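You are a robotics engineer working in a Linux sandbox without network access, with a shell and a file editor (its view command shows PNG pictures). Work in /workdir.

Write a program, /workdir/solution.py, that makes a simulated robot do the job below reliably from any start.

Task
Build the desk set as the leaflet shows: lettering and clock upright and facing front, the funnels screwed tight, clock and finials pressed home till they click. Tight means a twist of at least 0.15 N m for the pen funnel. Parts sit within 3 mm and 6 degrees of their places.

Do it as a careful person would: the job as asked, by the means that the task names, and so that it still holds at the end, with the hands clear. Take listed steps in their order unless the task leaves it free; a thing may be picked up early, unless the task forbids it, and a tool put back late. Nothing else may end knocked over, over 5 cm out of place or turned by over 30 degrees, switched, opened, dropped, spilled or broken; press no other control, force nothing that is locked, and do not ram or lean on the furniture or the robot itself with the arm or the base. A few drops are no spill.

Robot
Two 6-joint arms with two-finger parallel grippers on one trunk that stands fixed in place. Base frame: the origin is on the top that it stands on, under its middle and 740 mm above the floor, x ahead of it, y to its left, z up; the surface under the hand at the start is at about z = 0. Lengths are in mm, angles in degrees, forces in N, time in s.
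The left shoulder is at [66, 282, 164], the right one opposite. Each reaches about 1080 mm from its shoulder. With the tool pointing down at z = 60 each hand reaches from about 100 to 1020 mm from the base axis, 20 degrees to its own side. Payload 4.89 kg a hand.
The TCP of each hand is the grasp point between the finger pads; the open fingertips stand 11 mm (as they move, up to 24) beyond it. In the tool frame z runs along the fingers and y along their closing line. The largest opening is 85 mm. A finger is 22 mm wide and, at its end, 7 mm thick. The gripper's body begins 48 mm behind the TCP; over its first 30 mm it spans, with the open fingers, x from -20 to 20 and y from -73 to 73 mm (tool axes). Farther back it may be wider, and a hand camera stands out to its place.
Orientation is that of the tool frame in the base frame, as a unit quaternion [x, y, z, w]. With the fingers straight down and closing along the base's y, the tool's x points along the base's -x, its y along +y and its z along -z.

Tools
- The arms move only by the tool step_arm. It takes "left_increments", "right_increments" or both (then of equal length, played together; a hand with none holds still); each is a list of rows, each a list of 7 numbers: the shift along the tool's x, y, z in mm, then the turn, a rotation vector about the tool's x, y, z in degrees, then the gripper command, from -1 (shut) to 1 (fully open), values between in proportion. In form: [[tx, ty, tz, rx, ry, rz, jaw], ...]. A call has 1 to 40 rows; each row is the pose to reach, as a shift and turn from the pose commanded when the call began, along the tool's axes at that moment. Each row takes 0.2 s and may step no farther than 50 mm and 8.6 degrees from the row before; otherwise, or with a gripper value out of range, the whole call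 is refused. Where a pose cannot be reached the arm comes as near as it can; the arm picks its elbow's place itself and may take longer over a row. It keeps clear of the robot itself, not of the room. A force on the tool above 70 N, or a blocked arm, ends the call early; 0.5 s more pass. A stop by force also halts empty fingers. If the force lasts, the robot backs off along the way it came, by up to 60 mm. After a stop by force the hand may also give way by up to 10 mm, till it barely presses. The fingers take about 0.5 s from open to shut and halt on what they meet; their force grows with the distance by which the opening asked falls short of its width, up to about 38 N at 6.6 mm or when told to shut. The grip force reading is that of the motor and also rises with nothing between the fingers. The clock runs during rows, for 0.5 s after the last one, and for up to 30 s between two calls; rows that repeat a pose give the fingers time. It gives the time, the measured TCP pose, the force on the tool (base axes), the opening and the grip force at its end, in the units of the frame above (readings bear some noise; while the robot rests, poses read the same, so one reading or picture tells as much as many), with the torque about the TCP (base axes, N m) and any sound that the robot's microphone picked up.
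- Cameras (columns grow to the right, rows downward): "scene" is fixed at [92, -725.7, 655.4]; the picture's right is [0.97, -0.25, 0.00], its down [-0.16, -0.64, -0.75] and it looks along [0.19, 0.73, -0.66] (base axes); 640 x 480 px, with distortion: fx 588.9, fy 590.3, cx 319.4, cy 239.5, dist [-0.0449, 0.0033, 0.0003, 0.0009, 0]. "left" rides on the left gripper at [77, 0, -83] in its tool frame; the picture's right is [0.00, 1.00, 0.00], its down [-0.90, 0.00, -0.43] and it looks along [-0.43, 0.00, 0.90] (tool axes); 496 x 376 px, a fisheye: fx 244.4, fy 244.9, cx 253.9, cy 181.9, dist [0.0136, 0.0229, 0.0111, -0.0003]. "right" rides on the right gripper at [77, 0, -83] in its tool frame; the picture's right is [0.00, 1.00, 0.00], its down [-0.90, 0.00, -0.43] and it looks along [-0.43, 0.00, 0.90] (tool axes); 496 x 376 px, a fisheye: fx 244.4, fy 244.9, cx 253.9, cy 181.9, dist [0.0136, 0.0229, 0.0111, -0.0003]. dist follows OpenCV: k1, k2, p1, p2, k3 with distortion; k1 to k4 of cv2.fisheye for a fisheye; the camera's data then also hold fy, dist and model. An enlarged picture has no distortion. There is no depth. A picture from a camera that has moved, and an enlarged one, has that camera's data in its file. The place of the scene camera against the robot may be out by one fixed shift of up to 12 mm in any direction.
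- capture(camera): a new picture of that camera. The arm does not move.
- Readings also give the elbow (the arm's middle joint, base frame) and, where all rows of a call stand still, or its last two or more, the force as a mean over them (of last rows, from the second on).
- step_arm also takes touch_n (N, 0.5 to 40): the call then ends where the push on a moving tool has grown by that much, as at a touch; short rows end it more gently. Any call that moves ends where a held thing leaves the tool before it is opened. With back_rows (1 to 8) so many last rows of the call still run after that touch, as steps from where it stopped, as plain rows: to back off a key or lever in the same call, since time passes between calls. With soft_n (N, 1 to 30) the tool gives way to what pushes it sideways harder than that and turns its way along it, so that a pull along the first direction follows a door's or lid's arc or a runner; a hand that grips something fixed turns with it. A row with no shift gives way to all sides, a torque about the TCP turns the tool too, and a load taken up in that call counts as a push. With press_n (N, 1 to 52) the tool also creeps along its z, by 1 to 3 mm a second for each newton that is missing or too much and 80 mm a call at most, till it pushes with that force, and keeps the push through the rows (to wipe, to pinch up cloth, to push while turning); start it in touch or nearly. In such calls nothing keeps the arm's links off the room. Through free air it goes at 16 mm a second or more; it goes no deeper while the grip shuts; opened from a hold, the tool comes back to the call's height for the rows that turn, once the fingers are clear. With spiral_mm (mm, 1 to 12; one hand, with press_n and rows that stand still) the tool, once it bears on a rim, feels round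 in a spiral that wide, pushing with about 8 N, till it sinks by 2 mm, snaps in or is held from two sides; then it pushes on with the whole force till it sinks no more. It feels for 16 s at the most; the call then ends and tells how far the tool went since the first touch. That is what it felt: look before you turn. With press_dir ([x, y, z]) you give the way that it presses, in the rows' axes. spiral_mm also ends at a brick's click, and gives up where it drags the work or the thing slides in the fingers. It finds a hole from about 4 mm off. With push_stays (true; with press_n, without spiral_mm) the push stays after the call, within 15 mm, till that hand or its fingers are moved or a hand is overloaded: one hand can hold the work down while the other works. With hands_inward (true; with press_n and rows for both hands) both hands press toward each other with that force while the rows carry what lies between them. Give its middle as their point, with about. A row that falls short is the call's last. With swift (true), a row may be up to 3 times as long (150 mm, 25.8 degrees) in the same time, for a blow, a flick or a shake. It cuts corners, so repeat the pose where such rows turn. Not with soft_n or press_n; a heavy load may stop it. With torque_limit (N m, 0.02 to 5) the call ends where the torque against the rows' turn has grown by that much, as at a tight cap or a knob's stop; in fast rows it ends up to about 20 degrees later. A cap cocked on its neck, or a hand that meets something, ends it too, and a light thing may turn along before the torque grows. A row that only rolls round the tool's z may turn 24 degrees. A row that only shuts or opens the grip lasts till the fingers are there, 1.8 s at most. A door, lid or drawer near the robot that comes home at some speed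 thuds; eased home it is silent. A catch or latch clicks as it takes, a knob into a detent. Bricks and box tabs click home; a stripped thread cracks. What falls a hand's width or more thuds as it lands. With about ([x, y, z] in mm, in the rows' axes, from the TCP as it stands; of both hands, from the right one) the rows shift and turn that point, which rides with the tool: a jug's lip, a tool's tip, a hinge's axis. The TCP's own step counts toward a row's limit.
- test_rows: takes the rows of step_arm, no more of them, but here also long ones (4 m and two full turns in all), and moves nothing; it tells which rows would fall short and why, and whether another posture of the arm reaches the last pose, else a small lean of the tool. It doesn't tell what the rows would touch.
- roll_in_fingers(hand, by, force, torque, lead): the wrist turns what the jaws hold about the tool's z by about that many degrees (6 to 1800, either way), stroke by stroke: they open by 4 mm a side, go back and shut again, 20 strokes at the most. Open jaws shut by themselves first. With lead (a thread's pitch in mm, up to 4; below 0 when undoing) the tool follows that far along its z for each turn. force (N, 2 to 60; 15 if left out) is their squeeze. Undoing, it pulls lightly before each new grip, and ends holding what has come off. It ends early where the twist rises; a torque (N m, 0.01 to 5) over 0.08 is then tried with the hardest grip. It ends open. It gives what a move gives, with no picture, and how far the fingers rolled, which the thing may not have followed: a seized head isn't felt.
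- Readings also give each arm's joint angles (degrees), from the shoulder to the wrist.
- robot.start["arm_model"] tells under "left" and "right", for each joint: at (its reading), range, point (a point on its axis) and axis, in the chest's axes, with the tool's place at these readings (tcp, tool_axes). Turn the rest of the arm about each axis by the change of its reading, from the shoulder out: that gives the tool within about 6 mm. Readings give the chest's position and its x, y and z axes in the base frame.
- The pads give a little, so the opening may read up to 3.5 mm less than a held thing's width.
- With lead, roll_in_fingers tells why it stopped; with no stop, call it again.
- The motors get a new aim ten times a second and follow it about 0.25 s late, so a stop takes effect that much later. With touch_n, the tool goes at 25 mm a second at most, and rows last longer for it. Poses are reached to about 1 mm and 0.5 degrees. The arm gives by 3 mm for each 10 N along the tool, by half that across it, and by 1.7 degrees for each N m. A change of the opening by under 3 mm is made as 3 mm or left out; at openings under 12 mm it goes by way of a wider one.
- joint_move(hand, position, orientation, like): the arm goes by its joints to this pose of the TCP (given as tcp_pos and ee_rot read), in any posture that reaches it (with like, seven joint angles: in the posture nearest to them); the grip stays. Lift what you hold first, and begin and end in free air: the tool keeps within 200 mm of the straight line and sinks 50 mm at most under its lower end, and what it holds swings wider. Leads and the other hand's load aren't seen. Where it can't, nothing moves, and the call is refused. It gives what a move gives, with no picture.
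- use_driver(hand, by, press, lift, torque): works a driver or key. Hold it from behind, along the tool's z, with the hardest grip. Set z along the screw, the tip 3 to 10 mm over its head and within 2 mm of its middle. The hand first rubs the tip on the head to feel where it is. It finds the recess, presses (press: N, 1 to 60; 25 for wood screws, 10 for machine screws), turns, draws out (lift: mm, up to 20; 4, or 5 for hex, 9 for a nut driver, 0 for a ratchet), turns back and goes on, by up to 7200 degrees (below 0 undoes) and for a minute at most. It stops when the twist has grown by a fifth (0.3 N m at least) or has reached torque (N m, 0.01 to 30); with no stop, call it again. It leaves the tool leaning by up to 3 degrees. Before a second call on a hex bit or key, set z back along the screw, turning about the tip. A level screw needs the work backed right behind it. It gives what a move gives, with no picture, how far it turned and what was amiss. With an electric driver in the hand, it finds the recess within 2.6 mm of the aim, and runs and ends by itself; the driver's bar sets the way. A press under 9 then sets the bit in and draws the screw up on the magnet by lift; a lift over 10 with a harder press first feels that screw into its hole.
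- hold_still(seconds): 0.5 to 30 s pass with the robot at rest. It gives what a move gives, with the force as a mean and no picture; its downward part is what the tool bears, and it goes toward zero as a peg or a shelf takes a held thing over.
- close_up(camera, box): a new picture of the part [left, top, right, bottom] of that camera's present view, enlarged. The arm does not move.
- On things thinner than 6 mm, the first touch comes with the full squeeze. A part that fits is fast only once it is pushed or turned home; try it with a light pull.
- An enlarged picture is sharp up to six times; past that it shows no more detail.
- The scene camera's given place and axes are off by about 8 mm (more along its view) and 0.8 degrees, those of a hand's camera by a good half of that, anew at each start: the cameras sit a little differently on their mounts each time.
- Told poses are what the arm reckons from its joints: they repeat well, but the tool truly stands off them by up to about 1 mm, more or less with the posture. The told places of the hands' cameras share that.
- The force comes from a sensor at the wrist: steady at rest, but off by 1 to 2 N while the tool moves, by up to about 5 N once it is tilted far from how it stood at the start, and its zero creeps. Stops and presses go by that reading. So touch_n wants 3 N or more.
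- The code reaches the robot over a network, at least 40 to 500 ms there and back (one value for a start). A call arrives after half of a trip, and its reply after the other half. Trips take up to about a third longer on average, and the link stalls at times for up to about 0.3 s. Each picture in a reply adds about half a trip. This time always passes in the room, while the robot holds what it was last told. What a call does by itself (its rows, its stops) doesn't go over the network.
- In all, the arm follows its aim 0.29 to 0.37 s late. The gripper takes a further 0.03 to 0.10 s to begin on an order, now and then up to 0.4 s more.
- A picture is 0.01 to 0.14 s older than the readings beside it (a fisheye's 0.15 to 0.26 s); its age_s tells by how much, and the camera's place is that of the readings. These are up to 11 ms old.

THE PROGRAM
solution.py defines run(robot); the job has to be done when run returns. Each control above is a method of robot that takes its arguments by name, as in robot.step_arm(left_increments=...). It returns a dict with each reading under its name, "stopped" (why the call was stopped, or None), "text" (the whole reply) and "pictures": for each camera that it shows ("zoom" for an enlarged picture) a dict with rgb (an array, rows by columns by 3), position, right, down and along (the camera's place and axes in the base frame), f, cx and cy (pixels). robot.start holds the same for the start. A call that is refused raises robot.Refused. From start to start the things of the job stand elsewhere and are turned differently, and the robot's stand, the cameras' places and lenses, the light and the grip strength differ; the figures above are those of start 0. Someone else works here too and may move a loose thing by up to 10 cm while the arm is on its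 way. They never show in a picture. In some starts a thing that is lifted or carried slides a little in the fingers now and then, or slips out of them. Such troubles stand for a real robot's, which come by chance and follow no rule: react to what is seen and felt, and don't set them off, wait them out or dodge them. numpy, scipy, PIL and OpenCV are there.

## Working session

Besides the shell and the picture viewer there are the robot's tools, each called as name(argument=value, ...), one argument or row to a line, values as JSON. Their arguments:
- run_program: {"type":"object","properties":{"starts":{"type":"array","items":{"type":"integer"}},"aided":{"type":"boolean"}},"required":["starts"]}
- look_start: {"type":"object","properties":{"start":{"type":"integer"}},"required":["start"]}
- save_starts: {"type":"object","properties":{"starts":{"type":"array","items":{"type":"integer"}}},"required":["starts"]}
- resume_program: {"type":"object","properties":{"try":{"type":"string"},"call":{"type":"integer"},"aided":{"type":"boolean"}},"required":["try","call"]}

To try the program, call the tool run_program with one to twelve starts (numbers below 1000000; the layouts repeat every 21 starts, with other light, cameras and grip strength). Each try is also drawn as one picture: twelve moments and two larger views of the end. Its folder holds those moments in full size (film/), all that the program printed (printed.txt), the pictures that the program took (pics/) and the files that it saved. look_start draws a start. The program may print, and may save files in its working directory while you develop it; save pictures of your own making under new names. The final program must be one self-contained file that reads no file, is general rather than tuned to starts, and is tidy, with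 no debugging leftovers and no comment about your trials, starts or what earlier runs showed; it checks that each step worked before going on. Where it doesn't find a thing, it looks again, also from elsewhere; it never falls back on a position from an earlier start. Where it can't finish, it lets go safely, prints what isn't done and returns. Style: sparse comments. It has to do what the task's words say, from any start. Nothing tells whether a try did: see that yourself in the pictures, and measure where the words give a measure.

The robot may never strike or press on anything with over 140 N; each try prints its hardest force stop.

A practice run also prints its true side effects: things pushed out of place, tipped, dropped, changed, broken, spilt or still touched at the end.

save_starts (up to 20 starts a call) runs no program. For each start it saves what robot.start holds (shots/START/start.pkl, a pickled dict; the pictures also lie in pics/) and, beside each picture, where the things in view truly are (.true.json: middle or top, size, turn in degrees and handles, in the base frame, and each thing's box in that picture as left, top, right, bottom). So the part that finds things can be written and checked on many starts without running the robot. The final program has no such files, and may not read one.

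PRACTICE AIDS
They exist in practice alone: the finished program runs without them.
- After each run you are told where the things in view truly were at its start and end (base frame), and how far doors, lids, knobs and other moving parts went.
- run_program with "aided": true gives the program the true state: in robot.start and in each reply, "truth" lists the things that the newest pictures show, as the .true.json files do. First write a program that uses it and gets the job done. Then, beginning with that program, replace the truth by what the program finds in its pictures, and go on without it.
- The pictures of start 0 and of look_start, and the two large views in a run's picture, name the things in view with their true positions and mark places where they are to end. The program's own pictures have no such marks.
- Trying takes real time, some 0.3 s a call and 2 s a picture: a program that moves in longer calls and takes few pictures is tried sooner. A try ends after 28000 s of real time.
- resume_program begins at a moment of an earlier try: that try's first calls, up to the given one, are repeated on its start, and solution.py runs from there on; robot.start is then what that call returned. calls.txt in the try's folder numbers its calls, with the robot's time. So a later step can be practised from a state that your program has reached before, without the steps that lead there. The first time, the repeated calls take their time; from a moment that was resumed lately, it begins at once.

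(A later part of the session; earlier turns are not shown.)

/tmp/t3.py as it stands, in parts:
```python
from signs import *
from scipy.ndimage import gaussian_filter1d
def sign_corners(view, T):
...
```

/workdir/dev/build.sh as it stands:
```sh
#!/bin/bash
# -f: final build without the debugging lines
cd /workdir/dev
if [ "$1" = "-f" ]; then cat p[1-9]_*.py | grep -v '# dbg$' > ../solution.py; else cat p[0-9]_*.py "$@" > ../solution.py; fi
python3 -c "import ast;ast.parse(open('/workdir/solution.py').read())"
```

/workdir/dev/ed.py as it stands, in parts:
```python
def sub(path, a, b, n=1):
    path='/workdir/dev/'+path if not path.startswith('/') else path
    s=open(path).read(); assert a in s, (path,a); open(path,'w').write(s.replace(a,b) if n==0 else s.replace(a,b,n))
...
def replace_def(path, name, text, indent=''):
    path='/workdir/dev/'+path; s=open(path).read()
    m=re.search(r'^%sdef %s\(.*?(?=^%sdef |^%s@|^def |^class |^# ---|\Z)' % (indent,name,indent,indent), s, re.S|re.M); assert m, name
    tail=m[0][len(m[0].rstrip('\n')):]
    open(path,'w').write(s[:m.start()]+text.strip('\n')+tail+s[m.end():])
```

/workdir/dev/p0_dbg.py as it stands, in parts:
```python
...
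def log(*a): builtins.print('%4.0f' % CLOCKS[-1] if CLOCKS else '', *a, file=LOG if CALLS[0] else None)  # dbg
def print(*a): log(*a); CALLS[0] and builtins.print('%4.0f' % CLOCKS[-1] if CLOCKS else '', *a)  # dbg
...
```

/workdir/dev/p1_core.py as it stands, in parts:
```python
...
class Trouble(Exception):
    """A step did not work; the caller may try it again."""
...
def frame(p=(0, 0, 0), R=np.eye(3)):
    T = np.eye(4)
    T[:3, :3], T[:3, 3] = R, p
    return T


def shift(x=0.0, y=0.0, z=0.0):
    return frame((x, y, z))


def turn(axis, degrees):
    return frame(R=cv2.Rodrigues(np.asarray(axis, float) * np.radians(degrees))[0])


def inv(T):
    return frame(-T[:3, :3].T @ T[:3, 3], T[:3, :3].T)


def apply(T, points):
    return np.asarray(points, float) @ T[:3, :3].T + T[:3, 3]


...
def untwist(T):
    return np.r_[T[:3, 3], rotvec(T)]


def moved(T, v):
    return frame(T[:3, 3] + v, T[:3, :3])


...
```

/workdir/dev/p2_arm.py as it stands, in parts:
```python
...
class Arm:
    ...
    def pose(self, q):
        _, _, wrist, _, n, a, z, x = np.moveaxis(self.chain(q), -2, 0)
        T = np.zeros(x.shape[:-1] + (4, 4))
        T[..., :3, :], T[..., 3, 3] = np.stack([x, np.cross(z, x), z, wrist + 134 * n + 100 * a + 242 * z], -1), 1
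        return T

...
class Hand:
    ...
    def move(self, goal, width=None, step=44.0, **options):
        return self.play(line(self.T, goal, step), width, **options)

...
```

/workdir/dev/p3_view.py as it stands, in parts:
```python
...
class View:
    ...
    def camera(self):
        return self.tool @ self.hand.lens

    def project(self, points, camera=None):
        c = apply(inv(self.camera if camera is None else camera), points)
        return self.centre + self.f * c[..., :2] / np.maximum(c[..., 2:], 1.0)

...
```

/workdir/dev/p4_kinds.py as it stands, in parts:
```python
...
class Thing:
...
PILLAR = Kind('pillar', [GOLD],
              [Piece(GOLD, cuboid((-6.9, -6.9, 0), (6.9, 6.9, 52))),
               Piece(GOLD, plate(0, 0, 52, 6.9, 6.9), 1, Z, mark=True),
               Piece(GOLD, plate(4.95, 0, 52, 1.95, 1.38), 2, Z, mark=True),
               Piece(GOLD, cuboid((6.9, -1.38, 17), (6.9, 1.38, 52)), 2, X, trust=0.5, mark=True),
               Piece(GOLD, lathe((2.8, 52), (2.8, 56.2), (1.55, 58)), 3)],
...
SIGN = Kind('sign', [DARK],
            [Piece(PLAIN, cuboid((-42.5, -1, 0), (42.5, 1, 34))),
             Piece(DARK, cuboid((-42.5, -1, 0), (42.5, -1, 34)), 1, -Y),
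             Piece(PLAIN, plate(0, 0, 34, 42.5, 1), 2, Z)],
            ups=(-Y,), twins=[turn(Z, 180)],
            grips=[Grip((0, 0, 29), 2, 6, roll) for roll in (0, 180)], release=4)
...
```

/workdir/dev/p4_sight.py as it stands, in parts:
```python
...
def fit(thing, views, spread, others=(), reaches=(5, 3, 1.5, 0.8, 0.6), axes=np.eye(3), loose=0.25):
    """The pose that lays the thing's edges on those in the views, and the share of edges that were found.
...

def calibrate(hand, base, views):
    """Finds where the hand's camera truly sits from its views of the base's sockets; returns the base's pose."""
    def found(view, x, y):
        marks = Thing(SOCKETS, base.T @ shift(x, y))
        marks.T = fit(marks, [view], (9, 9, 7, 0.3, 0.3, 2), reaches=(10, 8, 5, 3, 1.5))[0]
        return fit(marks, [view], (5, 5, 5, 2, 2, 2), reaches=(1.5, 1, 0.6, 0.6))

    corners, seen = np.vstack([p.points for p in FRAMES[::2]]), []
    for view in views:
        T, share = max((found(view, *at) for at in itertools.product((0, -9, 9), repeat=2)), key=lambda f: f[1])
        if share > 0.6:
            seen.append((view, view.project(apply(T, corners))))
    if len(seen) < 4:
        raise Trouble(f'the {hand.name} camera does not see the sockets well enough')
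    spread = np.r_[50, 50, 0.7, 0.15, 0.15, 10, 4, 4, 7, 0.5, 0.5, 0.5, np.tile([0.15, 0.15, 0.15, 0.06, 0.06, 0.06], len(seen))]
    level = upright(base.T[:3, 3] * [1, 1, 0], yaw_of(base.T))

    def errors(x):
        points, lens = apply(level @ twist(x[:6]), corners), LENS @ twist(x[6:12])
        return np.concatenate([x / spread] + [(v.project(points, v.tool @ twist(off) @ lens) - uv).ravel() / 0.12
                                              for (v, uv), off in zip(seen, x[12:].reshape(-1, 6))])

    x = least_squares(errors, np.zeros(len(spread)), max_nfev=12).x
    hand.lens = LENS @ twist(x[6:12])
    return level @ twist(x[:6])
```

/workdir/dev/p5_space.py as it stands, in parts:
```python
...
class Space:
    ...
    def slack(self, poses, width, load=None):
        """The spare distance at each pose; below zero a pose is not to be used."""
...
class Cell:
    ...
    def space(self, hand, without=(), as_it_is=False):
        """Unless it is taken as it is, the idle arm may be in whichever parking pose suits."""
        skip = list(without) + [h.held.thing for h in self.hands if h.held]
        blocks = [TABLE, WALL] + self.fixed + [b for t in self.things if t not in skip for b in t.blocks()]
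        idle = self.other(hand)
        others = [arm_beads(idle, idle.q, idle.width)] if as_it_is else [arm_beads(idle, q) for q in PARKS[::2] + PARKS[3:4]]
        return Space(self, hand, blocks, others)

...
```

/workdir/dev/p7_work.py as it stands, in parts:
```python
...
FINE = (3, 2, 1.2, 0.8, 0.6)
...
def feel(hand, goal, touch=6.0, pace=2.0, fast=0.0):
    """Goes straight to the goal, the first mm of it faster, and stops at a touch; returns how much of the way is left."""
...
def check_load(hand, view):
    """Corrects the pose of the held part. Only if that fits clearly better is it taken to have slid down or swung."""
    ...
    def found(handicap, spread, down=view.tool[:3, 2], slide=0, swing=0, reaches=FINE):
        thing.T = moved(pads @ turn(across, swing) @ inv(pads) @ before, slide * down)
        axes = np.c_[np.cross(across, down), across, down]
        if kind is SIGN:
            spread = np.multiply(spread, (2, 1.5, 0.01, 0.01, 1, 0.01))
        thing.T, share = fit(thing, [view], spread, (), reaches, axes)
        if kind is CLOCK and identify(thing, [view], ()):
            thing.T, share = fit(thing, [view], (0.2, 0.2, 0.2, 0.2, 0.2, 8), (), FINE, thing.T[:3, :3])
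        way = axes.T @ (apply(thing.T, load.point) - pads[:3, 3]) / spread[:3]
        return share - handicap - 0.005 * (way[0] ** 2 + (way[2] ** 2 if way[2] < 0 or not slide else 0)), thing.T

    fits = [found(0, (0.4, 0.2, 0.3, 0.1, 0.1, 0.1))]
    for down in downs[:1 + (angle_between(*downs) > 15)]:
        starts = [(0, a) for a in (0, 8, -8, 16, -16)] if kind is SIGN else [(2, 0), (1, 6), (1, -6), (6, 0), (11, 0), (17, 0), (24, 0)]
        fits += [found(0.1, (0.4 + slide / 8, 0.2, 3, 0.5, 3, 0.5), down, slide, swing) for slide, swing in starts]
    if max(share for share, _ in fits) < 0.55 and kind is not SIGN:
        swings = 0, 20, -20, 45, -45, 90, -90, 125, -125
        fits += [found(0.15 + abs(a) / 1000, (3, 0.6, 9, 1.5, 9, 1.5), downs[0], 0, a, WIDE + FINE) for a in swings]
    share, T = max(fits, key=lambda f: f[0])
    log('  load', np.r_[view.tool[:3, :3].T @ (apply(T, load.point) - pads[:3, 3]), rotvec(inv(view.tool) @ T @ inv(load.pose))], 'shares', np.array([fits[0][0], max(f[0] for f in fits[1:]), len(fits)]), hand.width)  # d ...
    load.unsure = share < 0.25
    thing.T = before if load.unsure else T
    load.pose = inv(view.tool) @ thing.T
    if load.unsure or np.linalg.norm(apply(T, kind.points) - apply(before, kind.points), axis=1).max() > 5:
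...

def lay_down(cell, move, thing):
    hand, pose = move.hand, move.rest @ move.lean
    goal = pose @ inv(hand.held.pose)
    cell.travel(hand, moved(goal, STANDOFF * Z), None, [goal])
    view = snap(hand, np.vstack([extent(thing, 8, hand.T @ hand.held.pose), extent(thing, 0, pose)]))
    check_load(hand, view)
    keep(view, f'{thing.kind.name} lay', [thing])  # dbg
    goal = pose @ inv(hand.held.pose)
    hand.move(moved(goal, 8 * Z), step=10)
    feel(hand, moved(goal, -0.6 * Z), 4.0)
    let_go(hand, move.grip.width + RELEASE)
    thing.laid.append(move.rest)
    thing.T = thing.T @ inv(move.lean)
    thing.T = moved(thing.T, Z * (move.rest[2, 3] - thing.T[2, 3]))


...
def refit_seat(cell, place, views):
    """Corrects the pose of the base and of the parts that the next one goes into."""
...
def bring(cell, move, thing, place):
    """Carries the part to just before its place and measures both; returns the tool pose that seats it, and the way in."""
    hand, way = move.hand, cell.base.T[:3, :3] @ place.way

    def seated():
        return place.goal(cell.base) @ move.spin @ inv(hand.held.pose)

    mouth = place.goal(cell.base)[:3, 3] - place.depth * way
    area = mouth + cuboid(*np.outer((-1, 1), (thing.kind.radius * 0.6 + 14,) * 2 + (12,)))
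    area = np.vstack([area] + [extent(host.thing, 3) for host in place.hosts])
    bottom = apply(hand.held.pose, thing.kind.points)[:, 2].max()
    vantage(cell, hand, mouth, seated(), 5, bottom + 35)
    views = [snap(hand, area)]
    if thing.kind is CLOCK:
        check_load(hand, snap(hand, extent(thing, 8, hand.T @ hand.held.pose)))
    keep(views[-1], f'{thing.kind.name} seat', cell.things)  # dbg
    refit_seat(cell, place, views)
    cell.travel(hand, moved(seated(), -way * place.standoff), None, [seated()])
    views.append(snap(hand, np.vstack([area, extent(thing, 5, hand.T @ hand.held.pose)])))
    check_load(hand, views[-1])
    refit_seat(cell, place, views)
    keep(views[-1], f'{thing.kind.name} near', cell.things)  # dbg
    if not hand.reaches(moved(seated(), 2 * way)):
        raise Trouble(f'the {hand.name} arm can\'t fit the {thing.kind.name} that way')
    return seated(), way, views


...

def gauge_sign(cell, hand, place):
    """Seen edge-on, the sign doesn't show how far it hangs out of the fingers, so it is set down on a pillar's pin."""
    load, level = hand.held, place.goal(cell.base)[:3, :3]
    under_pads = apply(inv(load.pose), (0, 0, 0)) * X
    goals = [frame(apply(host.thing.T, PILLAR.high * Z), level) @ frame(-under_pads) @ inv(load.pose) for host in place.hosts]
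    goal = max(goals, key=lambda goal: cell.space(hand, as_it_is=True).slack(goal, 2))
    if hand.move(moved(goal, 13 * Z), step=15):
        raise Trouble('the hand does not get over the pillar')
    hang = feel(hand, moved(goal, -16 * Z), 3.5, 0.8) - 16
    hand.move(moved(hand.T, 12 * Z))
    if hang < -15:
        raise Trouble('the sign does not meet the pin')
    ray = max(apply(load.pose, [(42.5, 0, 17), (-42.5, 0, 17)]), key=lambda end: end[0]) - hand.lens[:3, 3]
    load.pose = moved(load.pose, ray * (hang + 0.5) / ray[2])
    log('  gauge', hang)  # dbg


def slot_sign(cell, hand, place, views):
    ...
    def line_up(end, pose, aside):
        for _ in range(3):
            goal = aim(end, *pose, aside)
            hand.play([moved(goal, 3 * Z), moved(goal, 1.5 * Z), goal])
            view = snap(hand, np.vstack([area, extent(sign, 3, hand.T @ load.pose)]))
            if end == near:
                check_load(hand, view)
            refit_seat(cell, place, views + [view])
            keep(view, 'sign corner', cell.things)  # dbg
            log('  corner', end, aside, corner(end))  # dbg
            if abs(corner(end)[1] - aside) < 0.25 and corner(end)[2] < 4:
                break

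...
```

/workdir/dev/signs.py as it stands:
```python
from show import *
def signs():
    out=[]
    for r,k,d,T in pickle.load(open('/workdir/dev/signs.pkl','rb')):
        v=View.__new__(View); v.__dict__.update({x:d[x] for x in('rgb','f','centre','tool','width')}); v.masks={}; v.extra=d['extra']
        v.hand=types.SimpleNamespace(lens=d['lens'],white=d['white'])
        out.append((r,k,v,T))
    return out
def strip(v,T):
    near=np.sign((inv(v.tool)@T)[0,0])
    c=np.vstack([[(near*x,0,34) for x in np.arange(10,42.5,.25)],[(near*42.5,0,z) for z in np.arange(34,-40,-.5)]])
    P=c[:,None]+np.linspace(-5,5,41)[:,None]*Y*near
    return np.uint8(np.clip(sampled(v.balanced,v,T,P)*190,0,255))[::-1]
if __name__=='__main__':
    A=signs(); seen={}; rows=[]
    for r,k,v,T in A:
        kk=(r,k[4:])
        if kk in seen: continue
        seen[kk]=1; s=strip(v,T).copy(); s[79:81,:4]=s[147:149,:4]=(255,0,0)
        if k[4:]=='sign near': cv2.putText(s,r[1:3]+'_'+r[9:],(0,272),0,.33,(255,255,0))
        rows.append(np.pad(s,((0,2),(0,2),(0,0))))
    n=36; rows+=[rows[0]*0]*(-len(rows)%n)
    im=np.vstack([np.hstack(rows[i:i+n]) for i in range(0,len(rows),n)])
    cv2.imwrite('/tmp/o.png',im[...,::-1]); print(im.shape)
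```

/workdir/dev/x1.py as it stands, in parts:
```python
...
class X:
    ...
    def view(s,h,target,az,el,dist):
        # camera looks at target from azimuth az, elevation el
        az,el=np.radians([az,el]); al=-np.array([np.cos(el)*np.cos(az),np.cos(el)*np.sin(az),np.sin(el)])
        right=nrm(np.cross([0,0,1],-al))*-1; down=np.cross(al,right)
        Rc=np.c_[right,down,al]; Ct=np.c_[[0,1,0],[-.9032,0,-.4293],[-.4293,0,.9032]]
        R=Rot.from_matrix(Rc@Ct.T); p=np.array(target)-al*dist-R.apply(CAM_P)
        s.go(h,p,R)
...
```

```bash
cd /workdir && sed -i 's/^from scipy.ndimage import gaussian_filter1d/from scipy.ndimage import gaussian_filter1d\nfrom builtins import print/' /tmp/t3.py && ./py /tmp/t3.py
```

```text
31 12: N0.1/0.2 0.1 0.1 0.2 0.2 0.1 0.2 1.9 2.0 2.0 2.0 2.0 N2.6/-3.0 2.5 2.3 2.6 2.4 2.5 N2.7/-3.4 2.8 2.8 2.8 2.8 2.2 2.8 N2.9/-3.5 2.8 2.8 2.8 2.9 2.1 2.3 3.3 3.2 3.0 -10 3.3 3.2 3.0 3.2 -3.2 2.4 -0.6 N-9.4/-4.4 -9.6 -8.0 -3.5 0.2 -7.3 -2.9 -2.8 -10.4 -4.5 3.2 1.5 -4.8 2.6 N-6.5/-4.8 -8.7 -2.8 -5.4 -9.2 -0.4 -2.8 -5.4 -3.5 3.4 -5.2 0 N-4.0/-5.2 -9.9 -2.9 -0.7 -9.8 0.9 -4.7 -6.4 -8.8 -10.3 0.4 1.5 -4.4 -0.4 -1.1 0 
31 4: N0.2/0.8 0 0.1 0.1 0.1 0.1 
31 7: N0.1/-0.2 0 0.1 
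32 12: N0.2/0.3 0.1 0.2 0.1 0.2 0.2 0.1 0.2 0.1 0.1 0.1 0.2 1.0 1.7 -8.4 -4.8 3.0 3.0 -9.0 -8.4 2.9 -8.0 -9.7 -5.6 -8.1 -9.3 0.3 2.7 
33 12: N0.1/0.1 0.1 0 0 
34 15: N-5.9/-0.7 N-5.9/-0.7 N-5.9/-0.6 N-5.9/-0.7 N-5.9/-0.6 N-5.9/-0.7 N-5.9/-0.7 N-5.9/-0.7 
34 17: N0.2/0.1 0 0 0.1 0.2 0.1 0.1 
38 13: N0.1/0.2 0.1 0.1 0.1 0.2 0.2 0.1 0.2 0.1 0.1 0.2 
38 15: N0.1/0.2 0.1 0.1 0.1 0.1 0.1 0.1 0.1 0.2 0.1 0.2 0.2 0.1 0.1 0.1 0.2 0.1 0.2 0.1 0.1 0.1 N0.1/0.1 0.2 0.1 0.2 0.2 1.7 1.7 1.9 1.9 1.9 1.9 1.9 2.0 1.9 1.9 1.9 1.9 1.8 1.9 N1.9/-1.6 1.9 1.9 1.9 1.9 N2.1/-2.2 2.1 2.1 2.1 2.2 2.2 2.1 2.2 2.2 2.2 2.2 2.1 2.1 2.1 2.1 2.1 2.2 2.2 2.1 2.1 N2.2/-2.2 2.2 2.1 2.2 2.2 2.1 2.2 2.2 2.2 2.2 2.2 2.2 2.2 2.2 2.1 2.2 2.2 2.2 2.2 2.2 2.1 2.2 2.2 N2.2/-2.2 2.2 2.2 2.2 2.2 2.3 2.2 2.2 2.3 2.2 2.2 2.2 2.2 2.2 2.2 2.2 N2.3/-2.3 2.2 2.2 2.3 2.2 2.2 
38 24: N0.2/0.3 0.2 0.2 0.2 0.2 0.2 0.2 0.2 0.2 
39 12: N0/0.2 0 0.1 0 0 0.1 0 
39 15: N0.2/0.3 0.1 0.1 0 0.1 
39 37: N-0.6/0.2 0.1 0 
39 6: N0.1/0.2 1.3 1.2 1.2 1.2 
39 7: N-0.1/0.2 0 0 0 
39 9: N0.2/0 0.1 0.1 0.1 
40 7: N0.2/0.2 0.2 0.2 
42 15: N0.2/0.2 0.1 0.1 0.1 0.1 0.1 0.1 
42 18: N0.3/0.7 0.3 0.4 0.3 0.3 0.3 
42 7: N0.1/0.2 0.1 0.1 
42 9: N0.2/0 0.2 0.2 0.2 
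43 19: N0.1/0.5 0.1 0.1 0.1 0.2 
43 27: N0.2/0.1 0.1 0.1 0.1 
43 28: N0.1/0.1 0.1 0 0.1 0.1 0.1 0.1 0 0.1 
43 30: N0.2/0.3 0.2 0.1 0.1 0.1 0.2 N0.1/0.3 0.1 0.2 0.1 0.2 0.1 0.1 N1.0/-0.8 1.0 1.0 1.0 1.0 1.0 1.0 1.0 1.0 1.0 1.1 1.0 1.0 N1.6/-1.7 1.6 1.6 1.6 1.6 1.5 1.6 N2.4/-3.5 2.4 2.4 2.4 2.4 
43 33: N0/0.3 0.1 0.1 0.1 0.1 
43 36: N0.3/0 0.2 0.2 0.3 0.2 0.3 
43 45: N0.1/0.2 0.1 0.1 0.1 0.1 0.1 
43 58: N-0.3/0.3 0.4 0.3 0.3 0.3 
```

```bash
cd /workdir && cat dev/p1_core.py dev/p2_arm.py | sed -n 1,330p
```

```text
"""Builds the desk set in the leaflet's order with two arms, guided by the hand cameras."""
import itertools
import re
from collections import Counter
from copy import copy

import cv2
import numpy as np
from scipy.ndimage import minimum_filter1d
from scipy.optimize import least_squares
from scipy.spatial.transform import Rotation

X, Y, Z = np.eye(3)


class Trouble(Exception):
    """A step did not work; the caller may try it again."""


class Lost(Trouble):
    """A thing is not where it was seen."""


# ---------------------------------------------------------------- frames

def frame(p=(0, 0, 0), R=np.eye(3)):
    T = np.eye(4)
    T[:3, :3], T[:3, 3] = R, p
    return T


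def shift(x=0.0, y=0.0, z=0.0):
    return frame((x, y, z))


def turn(axis, degrees):
    return frame(R=cv2.Rodrigues(np.asarray(axis, float) * np.radians(degrees))[0])


def inv(T):
    return frame(-T[:3, :3].T @ T[:3, 3], T[:3, :3].T)


def apply(T, points):
    return np.asarray(points, float) @ T[:3, :3].T + T[:3, 3]


def unit(v):
    return v / (np.linalg.norm(v, axis=-1, keepdims=True) + 1e-12)


def rotvec(R):
    return np.degrees(Rotation.from_matrix(R[:3, :3]).as_rotvec())


def twist(v):
    """The frame with shift v[:3] and rotation vector v[3:] (degrees)."""
    return frame(v[:3], turn(v[3:], 1)[:3, :3])


def untwist(T):
    return np.r_[T[:3, 3], rotvec(T)]


def moved(T, v):
    return frame(T[:3, 3] + v, T[:3, :3])


def yaw_of(T):
    return np.degrees(np.arctan2(T[1, 0], T[0, 0]))


def angle_between(a, b):
    return np.degrees(np.arccos(np.clip(unit(a) @ unit(b), -1, 1)))


def wrap(degrees, period=360):
    return (degrees + period / 2) % period - period / 2


def heading(degrees):
    return np.array([np.cos(np.radians(degrees)), np.sin(np.radians(degrees)), 0])


def upright(p, yaw=0.0):
    return frame(p) @ turn(Z, yaw)


DOWN = turn(Y, 180)


def line(A, B, step=45.0, degrees=7.5):
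    """Poses from A (left out) to B, no farther apart than the given steps."""
    v = untwist(inv(A) @ B)
    n = int(np.ceil(max(np.linalg.norm(v[:3]) / step, np.linalg.norm(v[3:]) / degrees, 1)))
    return [A @ twist(v * k / n) for k in range(1, n + 1)]


# ---------------------------------------------------------------- arm model

OPEN, EMPTY = 85.0, 0.8
JOINT_RANGE = np.array([[-165, 165], [-90, 107], [12, 161], [-61, 268], [12, 165], [-172, 172]], float)
LENS = frame((76.7, 0, -82.9), np.c_[[0, 1, 0], [-0.9027, 0, -0.4302], [-0.4302, 0, 0.9027]])
LENS[:3, :3] = Rotation.from_matrix(LENS[:3, :3]).as_matrix()


def tip(width):
    """How far the fingertips stand beyond the TCP at this opening."""
    return np.sqrt(57.15 ** 2 - (width / 2 - 5.7) ** 2) - 32.7


def beads(a, b, radius, n):
    return np.c_[np.linspace(a, b, n), np.full(n, radius)]


def finger_beads(width):
    """Spheres that fill both fingers and their links, in the tool frame."""
    y, t = width / 2, tip(width)
    knuckle = np.array([0, y + 22.5 + 31 * (1 - width / OPEN) * (1 - 0.1 * width / OPEN) - 4, t - 95 + 6 * (1 - width / OPEN)])
    side = [beads((x, y + 3.6, t - 3.6), (x, y + 3.6, t - 35), 3.6, 8) for x in (-7.4, 0, 7.4)]
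    side += [beads((x, y + 0.6, t - 0.6), (x, y + 4.4, t - 0.6), 0.6, 2) for x in (-10.5, 10.5)]
    side += [beads((0, y + 5.5, t - 12), (0, y + 6, t - 36), 5.5, 5)]
    for x in (-7, 7):
        side += [beads((x, y + 8, t - 45), (x, y + 25, t - 50), 7.5, 3),
                 beads((x, y + 25, t - 50), knuckle + (x, 0, 0), 7.5, 6),
                 beads((x * 1.8, y + 6, t - 47), (x * 1.8, 13, -77), 7, 6)]
    side = np.vstack(side)
    return np.vstack([side, side * [1, -1, 1, 1]])


PALM = np.vstack([beads((0, 0, -66), (0, 0, -66), 20, 1), beads((0, -26, -84), (0, 26, -84), 22, 4),
                  beads((0, 0, -118), (0, 0, -150), 43, 3), beads((-41, 0, -90), (-41, 0, -108), 20, 2),
                  beads((82, -3, -96), (82, 3, -96), 22, 2), beads((45, 0, -118), (66, 0, -108), 13, 3)])


def link_beads():
    """Spheres round the arm as weights on its foot, elbow, wrist and four axes, with their radii."""
    foot, elbow, wrist, up, n, a, z = np.eye(7)
    w = wrist + 134 * n
    upper = [beads(foot - 160 * up, foot - 160 * up, 77, 1), beads(foot - 110 * up, foot + 10 * up, 62, 4),
             beads(foot + 50 * n, foot + 155 * n, 63, 4), beads(foot + 138 * n, elbow + 138 * n, 53, 12)]
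    fore = [beads(elbow + 150 * n, elbow + 10 * n, 62, 4), beads(elbow + 7 * n, wrist + 7 * n, 44, 12)]
    hand = [beads(wrist - 10 * n, w, 45, 5), beads(w - 25 * a, w + 100 * a, 45, 5),
            beads(w + 100 * a - 25 * z, w + 100 * a + 90 * z, 44, 5)]
    return np.vstack(upper + fore + hand)


LINKS = link_beads()
UPPER, FORE, WRIST = slice(0, 21), slice(21, 37), slice(37, 52)


def dot(a, b):
    return np.sum(a * b, axis=-1, keepdims=True)


def level_axes(q1):
    return (np.concatenate(v, -1) for v in ([np.cos(q1), np.sin(q1), 0 * q1], [-np.sin(q1), np.cos(q1), 0 * q1]))


class Arm:
    """Kinematics of one arm, for single poses or stacks; the left arm is the right one's mirror image."""

    def __init__(self, foot):
        self.foot = np.array([foot[0], -abs(foot[1]), 164.0])
        self.mirror = np.array([1, -np.sign(foot[1]), 1.0])

    def chain(self, q):
        q1, q2, q3, q4, q5, q6 = np.split(np.radians(q), 6, axis=-1)
        u, n = level_axes(q1)
        elbow = self.foot + 425 * (np.sin(q2) * u + np.cos(q2) * Z)
        wrist = elbow + 392 * (np.sin(q2 + q3) * u + np.cos(q2 + q3) * Z)
        pitch = q2 + q3 - q4
        a = np.cos(pitch) * u - np.sin(pitch) * Z
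        z = -np.sin(q5) * (np.cos(pitch) * Z + np.sin(pitch) * u) + np.cos(q5) * n
        x = -a * np.cos(q6) - np.cross(z, a) * np.sin(q6)
        return np.stack([self.foot + 0 * n, elbow, wrist, Z + 0 * n, n, a, z, x], -2) * self.mirror

    def pose(self, q):
        _, _, wrist, _, n, a, z, x = np.moveaxis(self.chain(q), -2, 0)
        T = np.zeros(x.shape[:-1] + (4, 4))
        T[..., :3, :], T[..., 3, 3] = np.stack([x, np.cross(z, x), z, wrist + 134 * n + 100 * a + 242 * z], -1), 1
        return T

    def joints(self, T):
        """The elbow-up joint angles for tool poses; NaN where they are out of range."""
        x, z = T[..., :3, 0] * self.mirror, T[..., :3, 2] * self.mirror
        w = T[..., :3, 3] * self.mirror - 242 * z - self.foot
        reach = np.maximum(np.hypot(w[..., :1], w[..., 1:2]), 135)
        q1 = np.arctan2(w[..., 1:2], w[..., :1]) - np.arcsin(134 / reach)
        u, n = level_axes(q1)
        a = unit(np.cross(z, n))
        r, h = dot(w - 100 * a, u), dot(w - 100 * a, Z)
        bend = np.clip((r * r + h * h - 425 ** 2 - 392 ** 2) / (2 * 425 * 392), -1, 1)
        q3 = np.arccos(bend)
        q2 = np.arctan2(r, h) - np.arctan2(392 * np.sin(q3), 425 + 392 * bend)
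        q = np.degrees(np.concatenate([q1, q2, q3, q2 + q3 - np.arctan2(-dot(a, Z), dot(a, u)),
                                       np.arccos(np.clip(dot(z, n), -1, 1)),
                                       np.arctan2(-dot(x, np.cross(z, a)), -dot(x, a))], -1))
        q[..., 0], q[..., 3] = wrap(q[..., 0]), wrap(q[..., 3] - 103) + 103
        fine = np.all((q >= JOINT_RANGE[:, 0]) & (q <= JOINT_RANGE[:, 1]), axis=-1, keepdims=True) & (reach > 150)
        return np.where(fine, q, np.nan)

    def links(self, q):
        return with_radii(LINKS[:, :7] @ self.chain(q)[..., :7, :], LINKS[:, 7])


def with_radii(centres, radii):
    return np.concatenate([centres, np.broadcast_to(radii[:, None], centres.shape[:-1] + (1,))], -1)


def carried(T, spheres):
    return with_radii(spheres[:, :3] @ np.swapaxes(T[..., :3, :3], -1, -2) + T[..., None, :3, 3], spheres[:, 3])


def gap_between(a, b):
    """The least distance between two sets of spheres, or between each pair of two stacks of sets."""
    p, q = a[..., :3], np.swapaxes(b[..., :3], -1, -2)
    d = np.sqrt(np.abs(dot(p, p) + np.sum(q * q, axis=-2, keepdims=True) - 2 * p @ q))
    return (d - a[..., 3:] - b[..., None, :, 3]).min((-1, -2))


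def block(low, high, T=np.eye(4)):
    low, high = np.array(low, float), np.array(high, float)
    return T @ frame((low + high) / 2), (high - low) / 2


def rod(radius, low, high, x=0.0, y=0.0):
    return shift(x, y, (low + high) / 2), np.array([radius, (high - low) / 2])


def block_gap(blocks, spheres, far=60.0):
    """The least distance, up to far, from blocks and rods to a set of spheres or to each set of a stack."""
    flat = spheres.reshape(-1, 4)
    centres, least = np.ascontiguousarray(flat[:, :3].T), np.full(len(flat), far)
    low, high = (flat[:, :3] - flat[:, 3:]).min(0) - far, (flat[:, :3] + flat[:, 3:]).max(0) + far
    for T, half in blocks:
        extent = np.abs(T[:3, :3]) @ half[[0, -2, -1]]
        if np.all((T[:3, 3] + extent > low) & (T[:3, 3] - extent < high)):
            d = np.abs(T[:3, :3].T @ (centres - T[:3, 3:]))
            d = (d if len(half) == 3 else np.array([np.hypot(d[0], d[1]), d[2]])) - half[:, None]
            distance = np.sqrt((np.maximum(d, 0) ** 2).sum(0)) + np.minimum(d.max(0), 0)
            least = np.minimum(least, distance - flat[:, 3])
    return least.reshape(spheres.shape[:-1]).min(-1)


TRUNK = [block((-50, -50, 0), (50, 50, 92)), block((-130, -28, 85), (68, 28, 114)),
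         block((-26, -26, 0), (26, 26, 1100), shift(z=100) @ turn(Y, -15))]
TABLE, WALL = block((-2000, -2000, -500), (2000, 2000, 0)), block((685, -2000, 0), (2000, 2000, 2000))


class Hand:
    """One arm's controls and readings."""

    def __init__(self, robot, name):
        self.robot, self.name = robot, name
        self.arm = Arm(robot.start['arm_model'][name]['point'][0])
        self.optics = robot.start['pictures'][name]
        self.reply, self.sounds = robot.start, ''
        self.lens, self.calibrated, self.mounts, self.white = LENS.copy(), False, [], None
        self.asked, self.held, self.refused = OPEN, None, []

    def read(self, what):
        return np.array(self.reply[f'{self.name}_{what}'], float)

    @property
    def T(self):
        return frame(self.read('tcp_pos'), Rotation.from_quat(self.read('ee_rot')).as_matrix())

    @property
    def width(self):
        return float(self.read('gripper_width'))

    @property
    def q(self):
        return np.delete(self.read('joint angles'), 2)

    def rows(self, poses, width):
        jaw, here = float(np.clip(width / 42.5 - 1, -1, 1)), inv(self.T)
        return {f'{self.name}_increments': [[*map(float, untwist(here @ P)), jaw] for P in poses]}

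    def note(self, reply):
        self.reply = reply
        CLOCKS.append(reply['t'])  # dbg
        for k in set(reply) - set(self.robot.start) - {'stopped'}:  # dbg
            if not any(w in k for w in ('joints allow', 'mean force', 'stopped in row', 'stops so far', 'hardest press')): log('    reply', k, str(reply[k])[:150])  # dbg
        if any('out of reach' in k for k in reply): balk(self, reply)  # dbg
        self.sounds += ' '.join(str(v) for k, v in reply.items() if 'sound' in k or 'hear' in k)
        return reply['stopped'] or next((k for k in reply if 'out of reach' in k), None)

    def balks(self, reply, poses):
        """Whether the reply tells of a pose that the arm can't take; its posture is avoided from then on."""
        words = next((v for k, v in reply.items() if 'out of reach' in k or 'fall short' in k), None)
        if words:
            q = self.arm.joints(poses[int(re.search(r'\d+', words)[0]) - 1])
            self.refused += [q] * bool(np.isfinite(q).all())
            log('    balks', self.name, q.round(1).tolist(), words[:90])  # dbg
        return bool(words)

    def reaches(self, *poses):
        poses = [P for A, B in zip([self.T, *poses], poses) for P in line(A, B, 15.0)]
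        return not self.balks(self.robot.test_rows(**self.rows(poses, self.asked)), poses)

    def play(self, poses, width=None, **options):
        """Runs through the poses; returns why it stopped early, or None."""
        self.asked = self.asked if width is None else width
        poses = poses if options else poses + poses[-1:] * 2
        while poses:
            poses = [P for A, B in zip([self.T, *poses], poses) for P in line(A, B, 48.0, 7.6)]
            n, here = 1, inv(self.T)
            while n < min(40, len(poses)) and np.linalg.norm(rotvec(here @ poses[n])) < 95:
                n += 1
            why = self.note(self.robot.step_arm(**self.rows(poses[:n], self.asked), **options))
            if self.held and (self.width < EMPTY or 'left the tool' in (why or '')):
                raise Trouble(f'the {self.held.thing.kind.name} slipped')
            if self.balks(self.reply, poses) or why:
                return why
            poses = poses[n:]
        return None

    def move(self, goal, width=None, step=44.0, **options):
        return self.play(line(self.T, goal, step), width, **options)

    def jaws(self, width):
        self.play([self.T], width)
        return self.width
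```

```bash
cd /workdir && cat dev/ed.py; cat > /tmp/e1.py <<'E'
from ed import *
sub('p1_core.py','from scipy.ndimage import minimum_filter1d','from scipy.ndimage import gaussian_filter1d, minimum_filter1d')
sub('p4_sight.py','''def calibrate(hand, base, views):''','''def sign_end(pose):
    """The upper and the lower corner at the end of a held sign that lies under the camera."""
    return np.array([(42.5, 0, 34), (42.5, 0, 0)]) * (np.sign(pose[0, 0]), 1, 1)


def corner_rays(view, pose):
    """The rays, in the tool's frame, to the two corners of that end. The base or a pillar must lie behind it."""
    upper, lower = sign_end(pose)
    path = view.project(apply(view.tool @ pose, [upper * (0.47, 1, 1), upper, lower, lower - 70 * Z]))
    rows = np.arange(min(path[0, 1], len(view.rgb) - 1), max(path[:, 1].min(), 0), -0.5)
    uv = np.c_[np.interp(-rows, -path[:, 1], path[:, 0]), rows]
    colour = cv2.remap(view.balanced, np.float32(uv + np.outer((-1, 0, 1), (1, 0))[:, None]), None, cv2.INTER_LINEAR)
    r, g, b = np.log(colour.mean(0) + 0.05).T
    step = np.linalg.norm(gaussian_filter1d([0.5 * g, 3 * (g - r), 5 * (g - b)], 4, order=1), axis=0)
    end, length = np.argmax((g - r > 0.27) | (g - b > 0.55)), max(2 * (path[1, 1] - path[2, 1]), 30)
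    span = np.arange(max(end - int(1.9 * length), 0), max(end - int(0.2 * length) - 12, 1))
    return view.rays(uv[[span[np.argmax(step[span])], end]]) @ view.tool[:3, :3]


def calibrate(hand, base, views):''')
sub('p7_work.py','''        if kind is SIGN:
            spread = np.multiply(spread, (2, 1.5, 0.01, 0.01, 1, 0.01))
''','')
sub('p7_work.py','''        starts = [(0, a) for a in (0, 8, -8, 16, -16)] if kind is SIGN else [(2, 0), (1, 6), (1, -6), (6, 0), (11, 0), (17, 0), (24, 0)]
''','''        starts = (2, 0), (1, 6), (1, -6), (6, 0), (11, 0), (17, 0), (24, 0)
''')
sub('p7_work.py','''0.55 and kind is not SIGN:''','''0.55:''')
sub('p7_work.py','''    check_load(hand, views[-1])
    refit_seat(cell, place, views)''','''    (check_sign if thing.kind is SIGN else check_load)(hand, views[-1])
    refit_seat(cell, place, views)''')
sub('p7_work.py','''def lay_down(cell, move, thing):''','''def corner_errors(hand, pose, rays):
    return np.cross(apply(pose, sign_end(pose)) - hand.lens[:3, 3], rays)[:, 1]


def centre_sign(hand, view):
    """Corrects the held sign's pose across its faces."""
    sign = Thing(SIGN, view.tool @ hand.held.pose)
    T, share = fit(sign, [view], (0.004, 0.3, 0.004, 0.001, 0.001, 0.001), (), FINE, view.tool[:3, :3])
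    hand.held.pose = inv(view.tool) @ T
    return share


def check_sign(hand, view, hang=0.0):
    """Corrects the held sign's pose by the corners under the camera. How much farther it hangs can't be seen edge-on."""
    load = hand.held
    before = moved(load.pose, hang * Z)
    foot = frame(apply(before, apply(inv(before), (0, 0, 0)) * X))

    def posed(swing, slide):
        return foot @ turn(Y, swing) @ inv(foot) @ before @ shift(slide)

    for _ in range(2):
        centre_sign(hand, view)
        rays = corner_rays(view, load.pose)
        spread = (9, 9) if np.abs(corner_errors(hand, before, rays)).max() > 0.9 else (0.25, 0.5)
        x = least_squares(lambda x: np.r_[corner_errors(hand, posed(*x), rays) / (0.3, 0.2), x / spread], (0.0, 0.0)).x
        load.pose = moved(posed(*x), Y * (load.pose - before)[1, 3])
    load.unsure = centre_sign(hand, view) < 0.4 or abs(x[0]) > 16
    log('  sign load', corner_errors(hand, before, rays), 'swing, slide', x, 'share %.2f' % centre_sign(hand, view))  # dbg
    if load.unsure:
        load.pose = before
        raise Trouble('the sign has swung in the fingers')


def lay_down(cell, move, thing):''')
replace_def('p7_work.py','gauge_sign','''def gauge_sign(cell, hand, place):
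    """How much farther than thought the sign hangs out of the fingers, found by setting it down on a pillar's pin."""
    load, level = hand.held, place.goal(cell.base)[:3, :3]
    under_pads = apply(inv(load.pose), (0, 0, 0)) * X
    goals = [frame(apply(host.thing.T, PILLAR.high * Z), level) @ frame(-under_pads) @ inv(load.pose) for host in place.hosts]
    goal = max(goals, key=lambda goal: cell.space(hand, as_it_is=True).slack(goal, 2))
    if hand.move(moved(goal, 22 * Z), step=15):
        raise Trouble('the hand does not get over the pillar')
    hang = feel(hand, moved(goal, -16 * Z), 3.5, 0.8) - 15.5
    hand.move(moved(hand.T, 12 * Z))
    log('  gauge', hang)  # dbg
    if hang < -14.5:
        raise Trouble('the sign does not meet the pin')
    return hang
''')
sub('p7_work.py','''    gauge_sign(cell, hand, place)
''','''    check_sign(hand, views[-1], gauge_sign(cell, hand, place))
''')
sub('p7_work.py','''            if end == near:
                check_load(hand, view)
''','''            if end == near:
                centre_sign(hand, view)
                log('  upper', corner_errors(hand, load.pose, corner_rays(view, load.pose)))  # dbg
                if abs(corner_errors(hand, load.pose, corner_rays(view, load.pose))[0]) > 1:
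                    raise Trouble('the sign slid in the fingers')
''')
E
./py /tmp/e1.py && dev/build.sh && cat > /tmp/t4.py <<'E'
from signs import *
from builtins import print
S.log=lambda *a:None
A=signs(); ref={}
for r,k,v,T in A:
    if r not in ref:
        ref[r]=first=inv(v.tool)@T; print('\n'+r[1:3],r[9:],end=': ')
        hand=v.hand; hand.held=types.SimpleNamespace(pose=ref[r],unsure=False)
    v.hand=hand
    if k[9]=='n':
        try: check_sign(hand,v)
        except Trouble as e: print('UNSURE',end='')
        d=untwist(inv(first)@hand.held.pose); print('N(%.1f %.1f %.1f°)'%(d[0],d[1],d[4]),end=' ')
    else:
        centre_sign(hand,v); e=corner_errors(hand,hand.held.pose,corner_rays(v,hand.held.pose))[0]
        print('.' if abs(e)<.35 else '%.1f'%e,end='')
E
./py /tmp/t4.py
```

```text
def sub(path, a, b, n=1):
    path='/workdir/dev/'+path if not path.startswith('/') else path
    s=open(path).read(); assert a in s, (path,a); open(path,'w').write(s.replace(a,b) if n==0 else s.replace(a,b,n))
import re
def replace_def(path, name, text, indent=''):
    path='/workdir/dev/'+path; s=open(path).read()
    m=re.search(r'^%sdef %s\(.*?(?=^%sdef |^%s@|^def |^class |^# ---|\Z)' % (indent,name,indent,indent), s, re.S|re.M); assert m, name
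    tail=m[0][len(m[0].rstrip('\n')):]
    open(path,'w').write(s[:m.start()]+text.strip('\n')+tail+s[m.end():])

31 12: N(0.2 -0.0 -0.0°) ......1.81.91.81.91.9N(-4.2 -0.1 9.0°) .....N(-4.4 -0.1 9.1°) ..0.4.0.4.N(-4.6 -0.1 9.3°) 0.50.50.60.52.60.51.00.90.90.90.80.90.90.90.90.90.9N(-6.0 -0.1 12.7°) .............N(-6.1 -0.1 12.7°) ...........N(-6.6 -0.1 12.8°) ...........0.6...
31 4: N(0.6 -0.0 -0.1°) -0.4-0.4-0.4-0.4.
31 7: N(0.1 0.1 -0.1°) ..
32 12: N(0.3 -0.1 -0.0°) ...........0.91.61.7-10.62.72.7-9.3-8.52.7-8.2-9.9-5.7-8.2-0.4.2.4
33 12: N(0.1 -0.1 -0.1°) ...
34 15: N(1.6 0.0 -8.4°) N(1.7 0.0 -8.2°) N(1.6 0.0 -8.2°) N(1.5 -0.0 -8.2°) N(1.6 0.0 -8.0°) N(1.5 0.0 -7.9°) N(1.5 0.0 -7.8°) N(1.5 -0.0 -7.6°) 
34 17: N(-0.1 0.0 -0.0°) ......
38 13: N(0.1 -0.0 0.0°) ..........
38 15: N(0.2 -0.0 -0.0°) ....................N(0.2 -0.0 -0.0°) ....1.41.51.81.71.71.71.71.71.71.71.71.71.71.7N(-2.7 0.0 6.0°) ....N(-3.1 0.0 6.2°) 0.50.50.40.50.50.40.40.50.50.40.40.40.50.40.50.50.50.40.5N(-3.2 0.0 6.3°) 0.5.0.40.4.0.40.40.40.40.40.40.50.40.40.40.40.40.40.4.0.40.4N(-3.2 0.0 6.5°) ...0.4..0.4.0.40.4.0.40.4..N(-3.3 0.0 6.7°) .....
38 24: N(0.3 -0.0 0.0°) ........
39 12: N(0.1 -0.0 -0.0°) ......
39 15: N(0.3 0.0 -0.0°) ....
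39 37: N(0.1 0.0 -0.0°) ..
39 6: N(0.1 0.0 -0.0°) 1.31.21.21.2
39 7: N(-0.1 0.0 0.0°) ...
39 9: N(0.1 -0.0 0.1°) ...
40 7: N(0.1 -0.0 0.0°) ..
42 15: N(0.3 0.0 0.0°) ......
42 18: N(-0.5 -0.0 0.0°) .....
42 7: N(0.2 -0.1 -0.0°) ..
42 9: N(-0.0 0.0 -0.1°) ...
43 19: N(-0.4 -0.0 0.0°) ....
43 27: N(-0.1 0.0 -0.0°) ...
43 28: N(-0.1 -0.0 -0.0°) ........
43 30: N(-0.2 -0.0 -0.0°) .....N(-0.3 -0.0 -0.0°) ......N(1.3 -0.1 -3.0°) ............N(1.8 -0.1 -3.3°) 0.70.80.80.70.80.7N(4.7 -0.1 -9.5°) ....
43 33: N(0.2 0.0 -0.0°) ....
43 36: N(0.1 0.0 0.0°) .....
43 45: N(0.2 -0.0 -0.0°) .....
43 58: N(0.2 -0.0 -0.1°) 0.4...
```

```bash
cd /workdir; awk '$1>=520 && $1<=720' runs/043_start19/log.txt | grep -v "   base\|ckpt\|above" | cut -c1-170 | head -70
```

```text
 525   examined finial left [0.97] [ 0.93 -0.98  1.21]
 525   at [ 204.48 -270.45   24.76] axis [0. 0. 1.] yaw -6.9 share 0.99 True
 525 finial left cost 5 tilt 0 to place
 528   pre-grasp [-0.13 -0.22  0.01  0.02 -0.    0.71] share 0.99
 532   feel None left 0.24 off [ 0.07  0.12 -0.23 -0.02  0.35  0.17] F [-1.1 -0.5  0. ] 
 533   width 16.0 28.8 F [-0.9 -0.7 -0.1]
 538   host [-0.01 -0.01  0.19  0.33 -1.02  1.62] share 0.44
 540   load [-0.01 -0.06 -0.14 -0.01  0.01  0.  ] shares [0.93 0.83 8.  ] 16.0
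 540   host [-0.1   0.    0.22  0.18 -0.35  0.26] share 0.64
 547   slid None False short 0.48 [ 0.21 -1.2  -0.48 -0.06  0.14  0.21] F [-0.3  1.1  8.7] 
 549   press 20 None [-0.34 -0.86  2.62 -0.1   0.24  0.31] [-2.6  2.6 20.9] 
 552   press 30 None [ 0.14 -0.98  2.72  0.01  0.28  0.31] [-1.7  4.7 28.5] 
 554 Trying again: the finial did not click.
 558   host [-0.02 -0.02  0.16  0.64 -1.24  1.78] share 0.51
 560   load [-0.37 -0.05 -2.44 -0.3   3.89 -0.  ] shares [0.82 0.89 8.  ] 15.2
 560   host [-0.02 -0.18  0.24  0.39 -0.39  0.65] share 0.60
 566   slid None False short 0.03 [-0.26  0.13 -0.01 -0.03  0.01 -0.28] F [-0.8 -0.2  8.9] 
 569   press 20 None [-0.13 -0.17  0.28 -0.14 -0.03 -0.28] [-2.3  2.2 20.7] 
 571   press 30 None [ 0.14 -0.34  0.26 -0.14 -0.03 -0.28] [-3.1  4.9 30.3] 
 573 Trying again: the finial did not click.
 586 Trying again: the finial had to be put down.
 617   verify cased clock [ 0.13 -0.06 -0.85 -0.24  0.27  0.14] share 0.57 cover 0.35
 617   verify pillar [-0.23 -0.32 -2.37 -0.76  0.25  0.49] share 0.91 cover 0.64
 617   verify pillar [-0.09  0.16 -1.41  0.21 -0.28 -0.2 ] share 0.97 cover 0.65
 620   verify sign [  0.36   3.19 -11.97 -26.68  -0.75  -0.74] share 0.89 cover 0.37
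 633 found [('base', 190, -118, 19), ('rack', 241, 95, 18), ('pen', 316, 69, 81), ('pen', 284, 26, 81), ('board', 275, -291, 6), ("neighbour's work", 320, -568, 18), ("ne
 674   examined finial left [0.98] [ 1.01 -1.85  0.2 ]
 674   at [391.6  -30.31  12.36] axis [ 0. -0.  1.] yaw 4.4 share 0.99 True
 674 finial left cost 5 tilt 0 to place
 677   pre-grasp [ 0.09  0.04  0.16  0.04  0.06 -0.11] share 1.00
 682   feel None left 0.08 off [-0.47  0.26 -0.09  0.1   0.31 -0.2 ] F [-0.2 -0.6 -0.7] 
 683   width 15.2 29.5 F [-0.6 -0.5  0. ]
 692   host [-0.    0.01  0.14 -0.22 -0.89 -2.5 ] share 0.32
 692 Trying again: the seat of the finial is not where it was.
```

```bash
cd /workdir && ./py dev/show.py 043_start19 | tr ',' '\n' | grep -i finial | tr '\n' ' '
```

```text
 '059 finial'  '060 finial'  '061 finial pre'  '062 finial seat'  '063 finial near'  '064 finial seat'  '065 finial near'  '088 finial'  '089 finial'  '090 finial pre'  '091 finial seat'  '114 finial seat'  '115 finial near'  '116 finial done'  '117 finial'  '118 finial'  '119 finial pre'  '120 finial lay'  '121 finial'  '122 finial'  '123 finial pre'  '124 finial seat'  '125 finial near'  '126 finial done'  '169 finial done'  '170 finial done'  '171 finial done' 
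```

```bash
cd /workdir && ./py dev/show.py 043_start19 58,62,63,64,65,91; awk '$1>=440 && $1<=524' runs/043_start19/log.txt | grep -v "   base\|ckpt\|above" | cut -c1-170 | tail -22;  awk '$1>=692 && $1<=830' runs/043_start19/log.txt | grep -v "   base\|ckpt\|above" | cut -c1-170 | tail -22
```

```text
 475   load [-0.53 -0.05 -0.   -0.   -0.01  0.  ] shares [1.  0.9 6. ] 1.9
 475   host [ 0.12  0.14 -0.02  0.02 -0.15  0.59] share 0.66
 475   host [-0.11  0.07  0.03 -0.11  0.13  0.28] share 0.36
 482   feel stopped in row 18 (left hand): the force on the tool changed by as much as was asked; the commanded pose now lies on the row's line, as far along as the tool 
 483   gauge 0.06831356643971276
 487   load [ 0.   -0.05 -0.   -0.   -0.    0.  ] shares [1.  0.9 6. ] 1.9
 487   host [ 0.1   0.13 -0.03  0.19 -0.25  0.63] share 0.80
 487   host [-0.1   0.12  0.03 -0.1   0.12  0.27] share 0.38
 487   corner -1 0 [-40.98   0.12   2.17]
 491   dip None [-40.87  -0.5   -4.03] [-0.8 -0.3 -0.3] [ 0.09 -0.08  0.  ]
 494   host [ 0.05  0.17 -0.16 -0.06 -0.49  0.59] share 0.78
 494   host [-0.1   0.18  0.03 -0.07  0.12  0.33] share 0.36
 494   corner 1 0 [41.53  0.76  1.14]
 496   host [ 0.    0.18 -0.16  0.37 -0.44  0.53] share 0.80
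 496   host [-0.1   0.18  0.03 -0.07  0.12  0.33] share 0.36
 496   corner 1 0 [41.57 -0.59  2.34]
 498   host [-0.01  0.13 -0.05  0.2  -0.2   0.72] share 0.79
 498   host [-0.1   0.18  0.03 -0.07  0.12  0.33] share 0.36
 498   corner 1 0 [42.44  0.84  2.31]
 502   dip None [42.44  0.58 -4.3 ] [-0.9 -0.7  0. ] [ 0.13 -0.1  -0.01]
 507   down [-0.36 -0.13 -0.74  0.22  0.05  0.17] [-0.1 -0.5 -0.1]
 518   verify sign [ 0.24  0.44 -0.5   0.17 -0.85 -0.75] share 0.66 cover 0.44
 692   host [-0.    0.01  0.14 -0.22 -0.89 -2.5 ] share 0.32
 692 Trying again: the seat of the finial is not where it was.
 724   verify cased clock [ 0.11 -0.05 -0.88 -0.25  0.29  0.17] share 0.56 cover 0.33
 724   verify pillar [-0.14 -0.12 -1.93 -0.32  0.28 -0.08] share 0.81 cover 0.66
 724   verify pillar [-0.06  0.17 -1.59  0.29 -0.36 -0.33] share 0.97 cover 0.64
 726   verify sign [  0.14   3.38 -12.02 -27.14   1.01   1.15] share 0.87 cover 0.37
 740 found [('base', 190, -119, 19), ('finial', 392, -30, 13), ('rack', 241, 95, 18), ('pen', 316, 69, 81), ('pen', 284, 26, 81), ('board', 275, -291, 6), ("neighbour's w
 770   host [-0.01 -0.01  0.11  0.19 -0.85 -1.17] share 0.44
 772   load [-0.12  0.06 -0.1   0.03  0.01 -0.  ] shares [1.  0.9 8. ] 15.2
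 772   host [ 0.07  0.05  0.11  0.11 -0.16 -0.68] share 0.66
 779   slid None False short 1.00 [-0.88 -0.26 -1.01  0.09 -0.21 -0.11] F [-0.5 -0.4  6.6] 
 781     reply heard snap
 781   press 20 None [-1.43 -0.06  1.89  0.03 -0.31 -0.11] [-1.3  1.6 18.6] snap
 785   verify finial [ 0.35 -0.21  0.61  0.19 -0.12  0.26] share 1.00 cover 0.82
 800   examined finial right [0.96, 1.0, 0.97, 0.99] [0.27 3.49 5.22]
 800   at [ 199.51 -313.24   19.84] axis [ 0.92 -0.4  -0.05] yaw -23.5 share 0.99 True
 800 finial right cost 39 tilt 35 to [ 260. -420.    0.]
 806   pre-grasp [-0.36  0.14  0.44 -0.01  0.04  0.01] share 0.99
 810   feel None left 0.14 off [-0.18  0.1  -0.14  0.25  0.09 -0.17] F [-2.3 -0.7 -1.5] 
 812   width 15.2 28.4 F [-2.4 -0.3 -1. ]
 825   load [-0.01  0.62 -0.3  -0.02  0.02  0.04] shares [ 0.8   0.78 15.  ] 15.2
 829   feel stopped in row 5 (right hand): the force on the tool changed by as much as was asked; the commanded pose now lies on the row's line, as far along as the tool 
```

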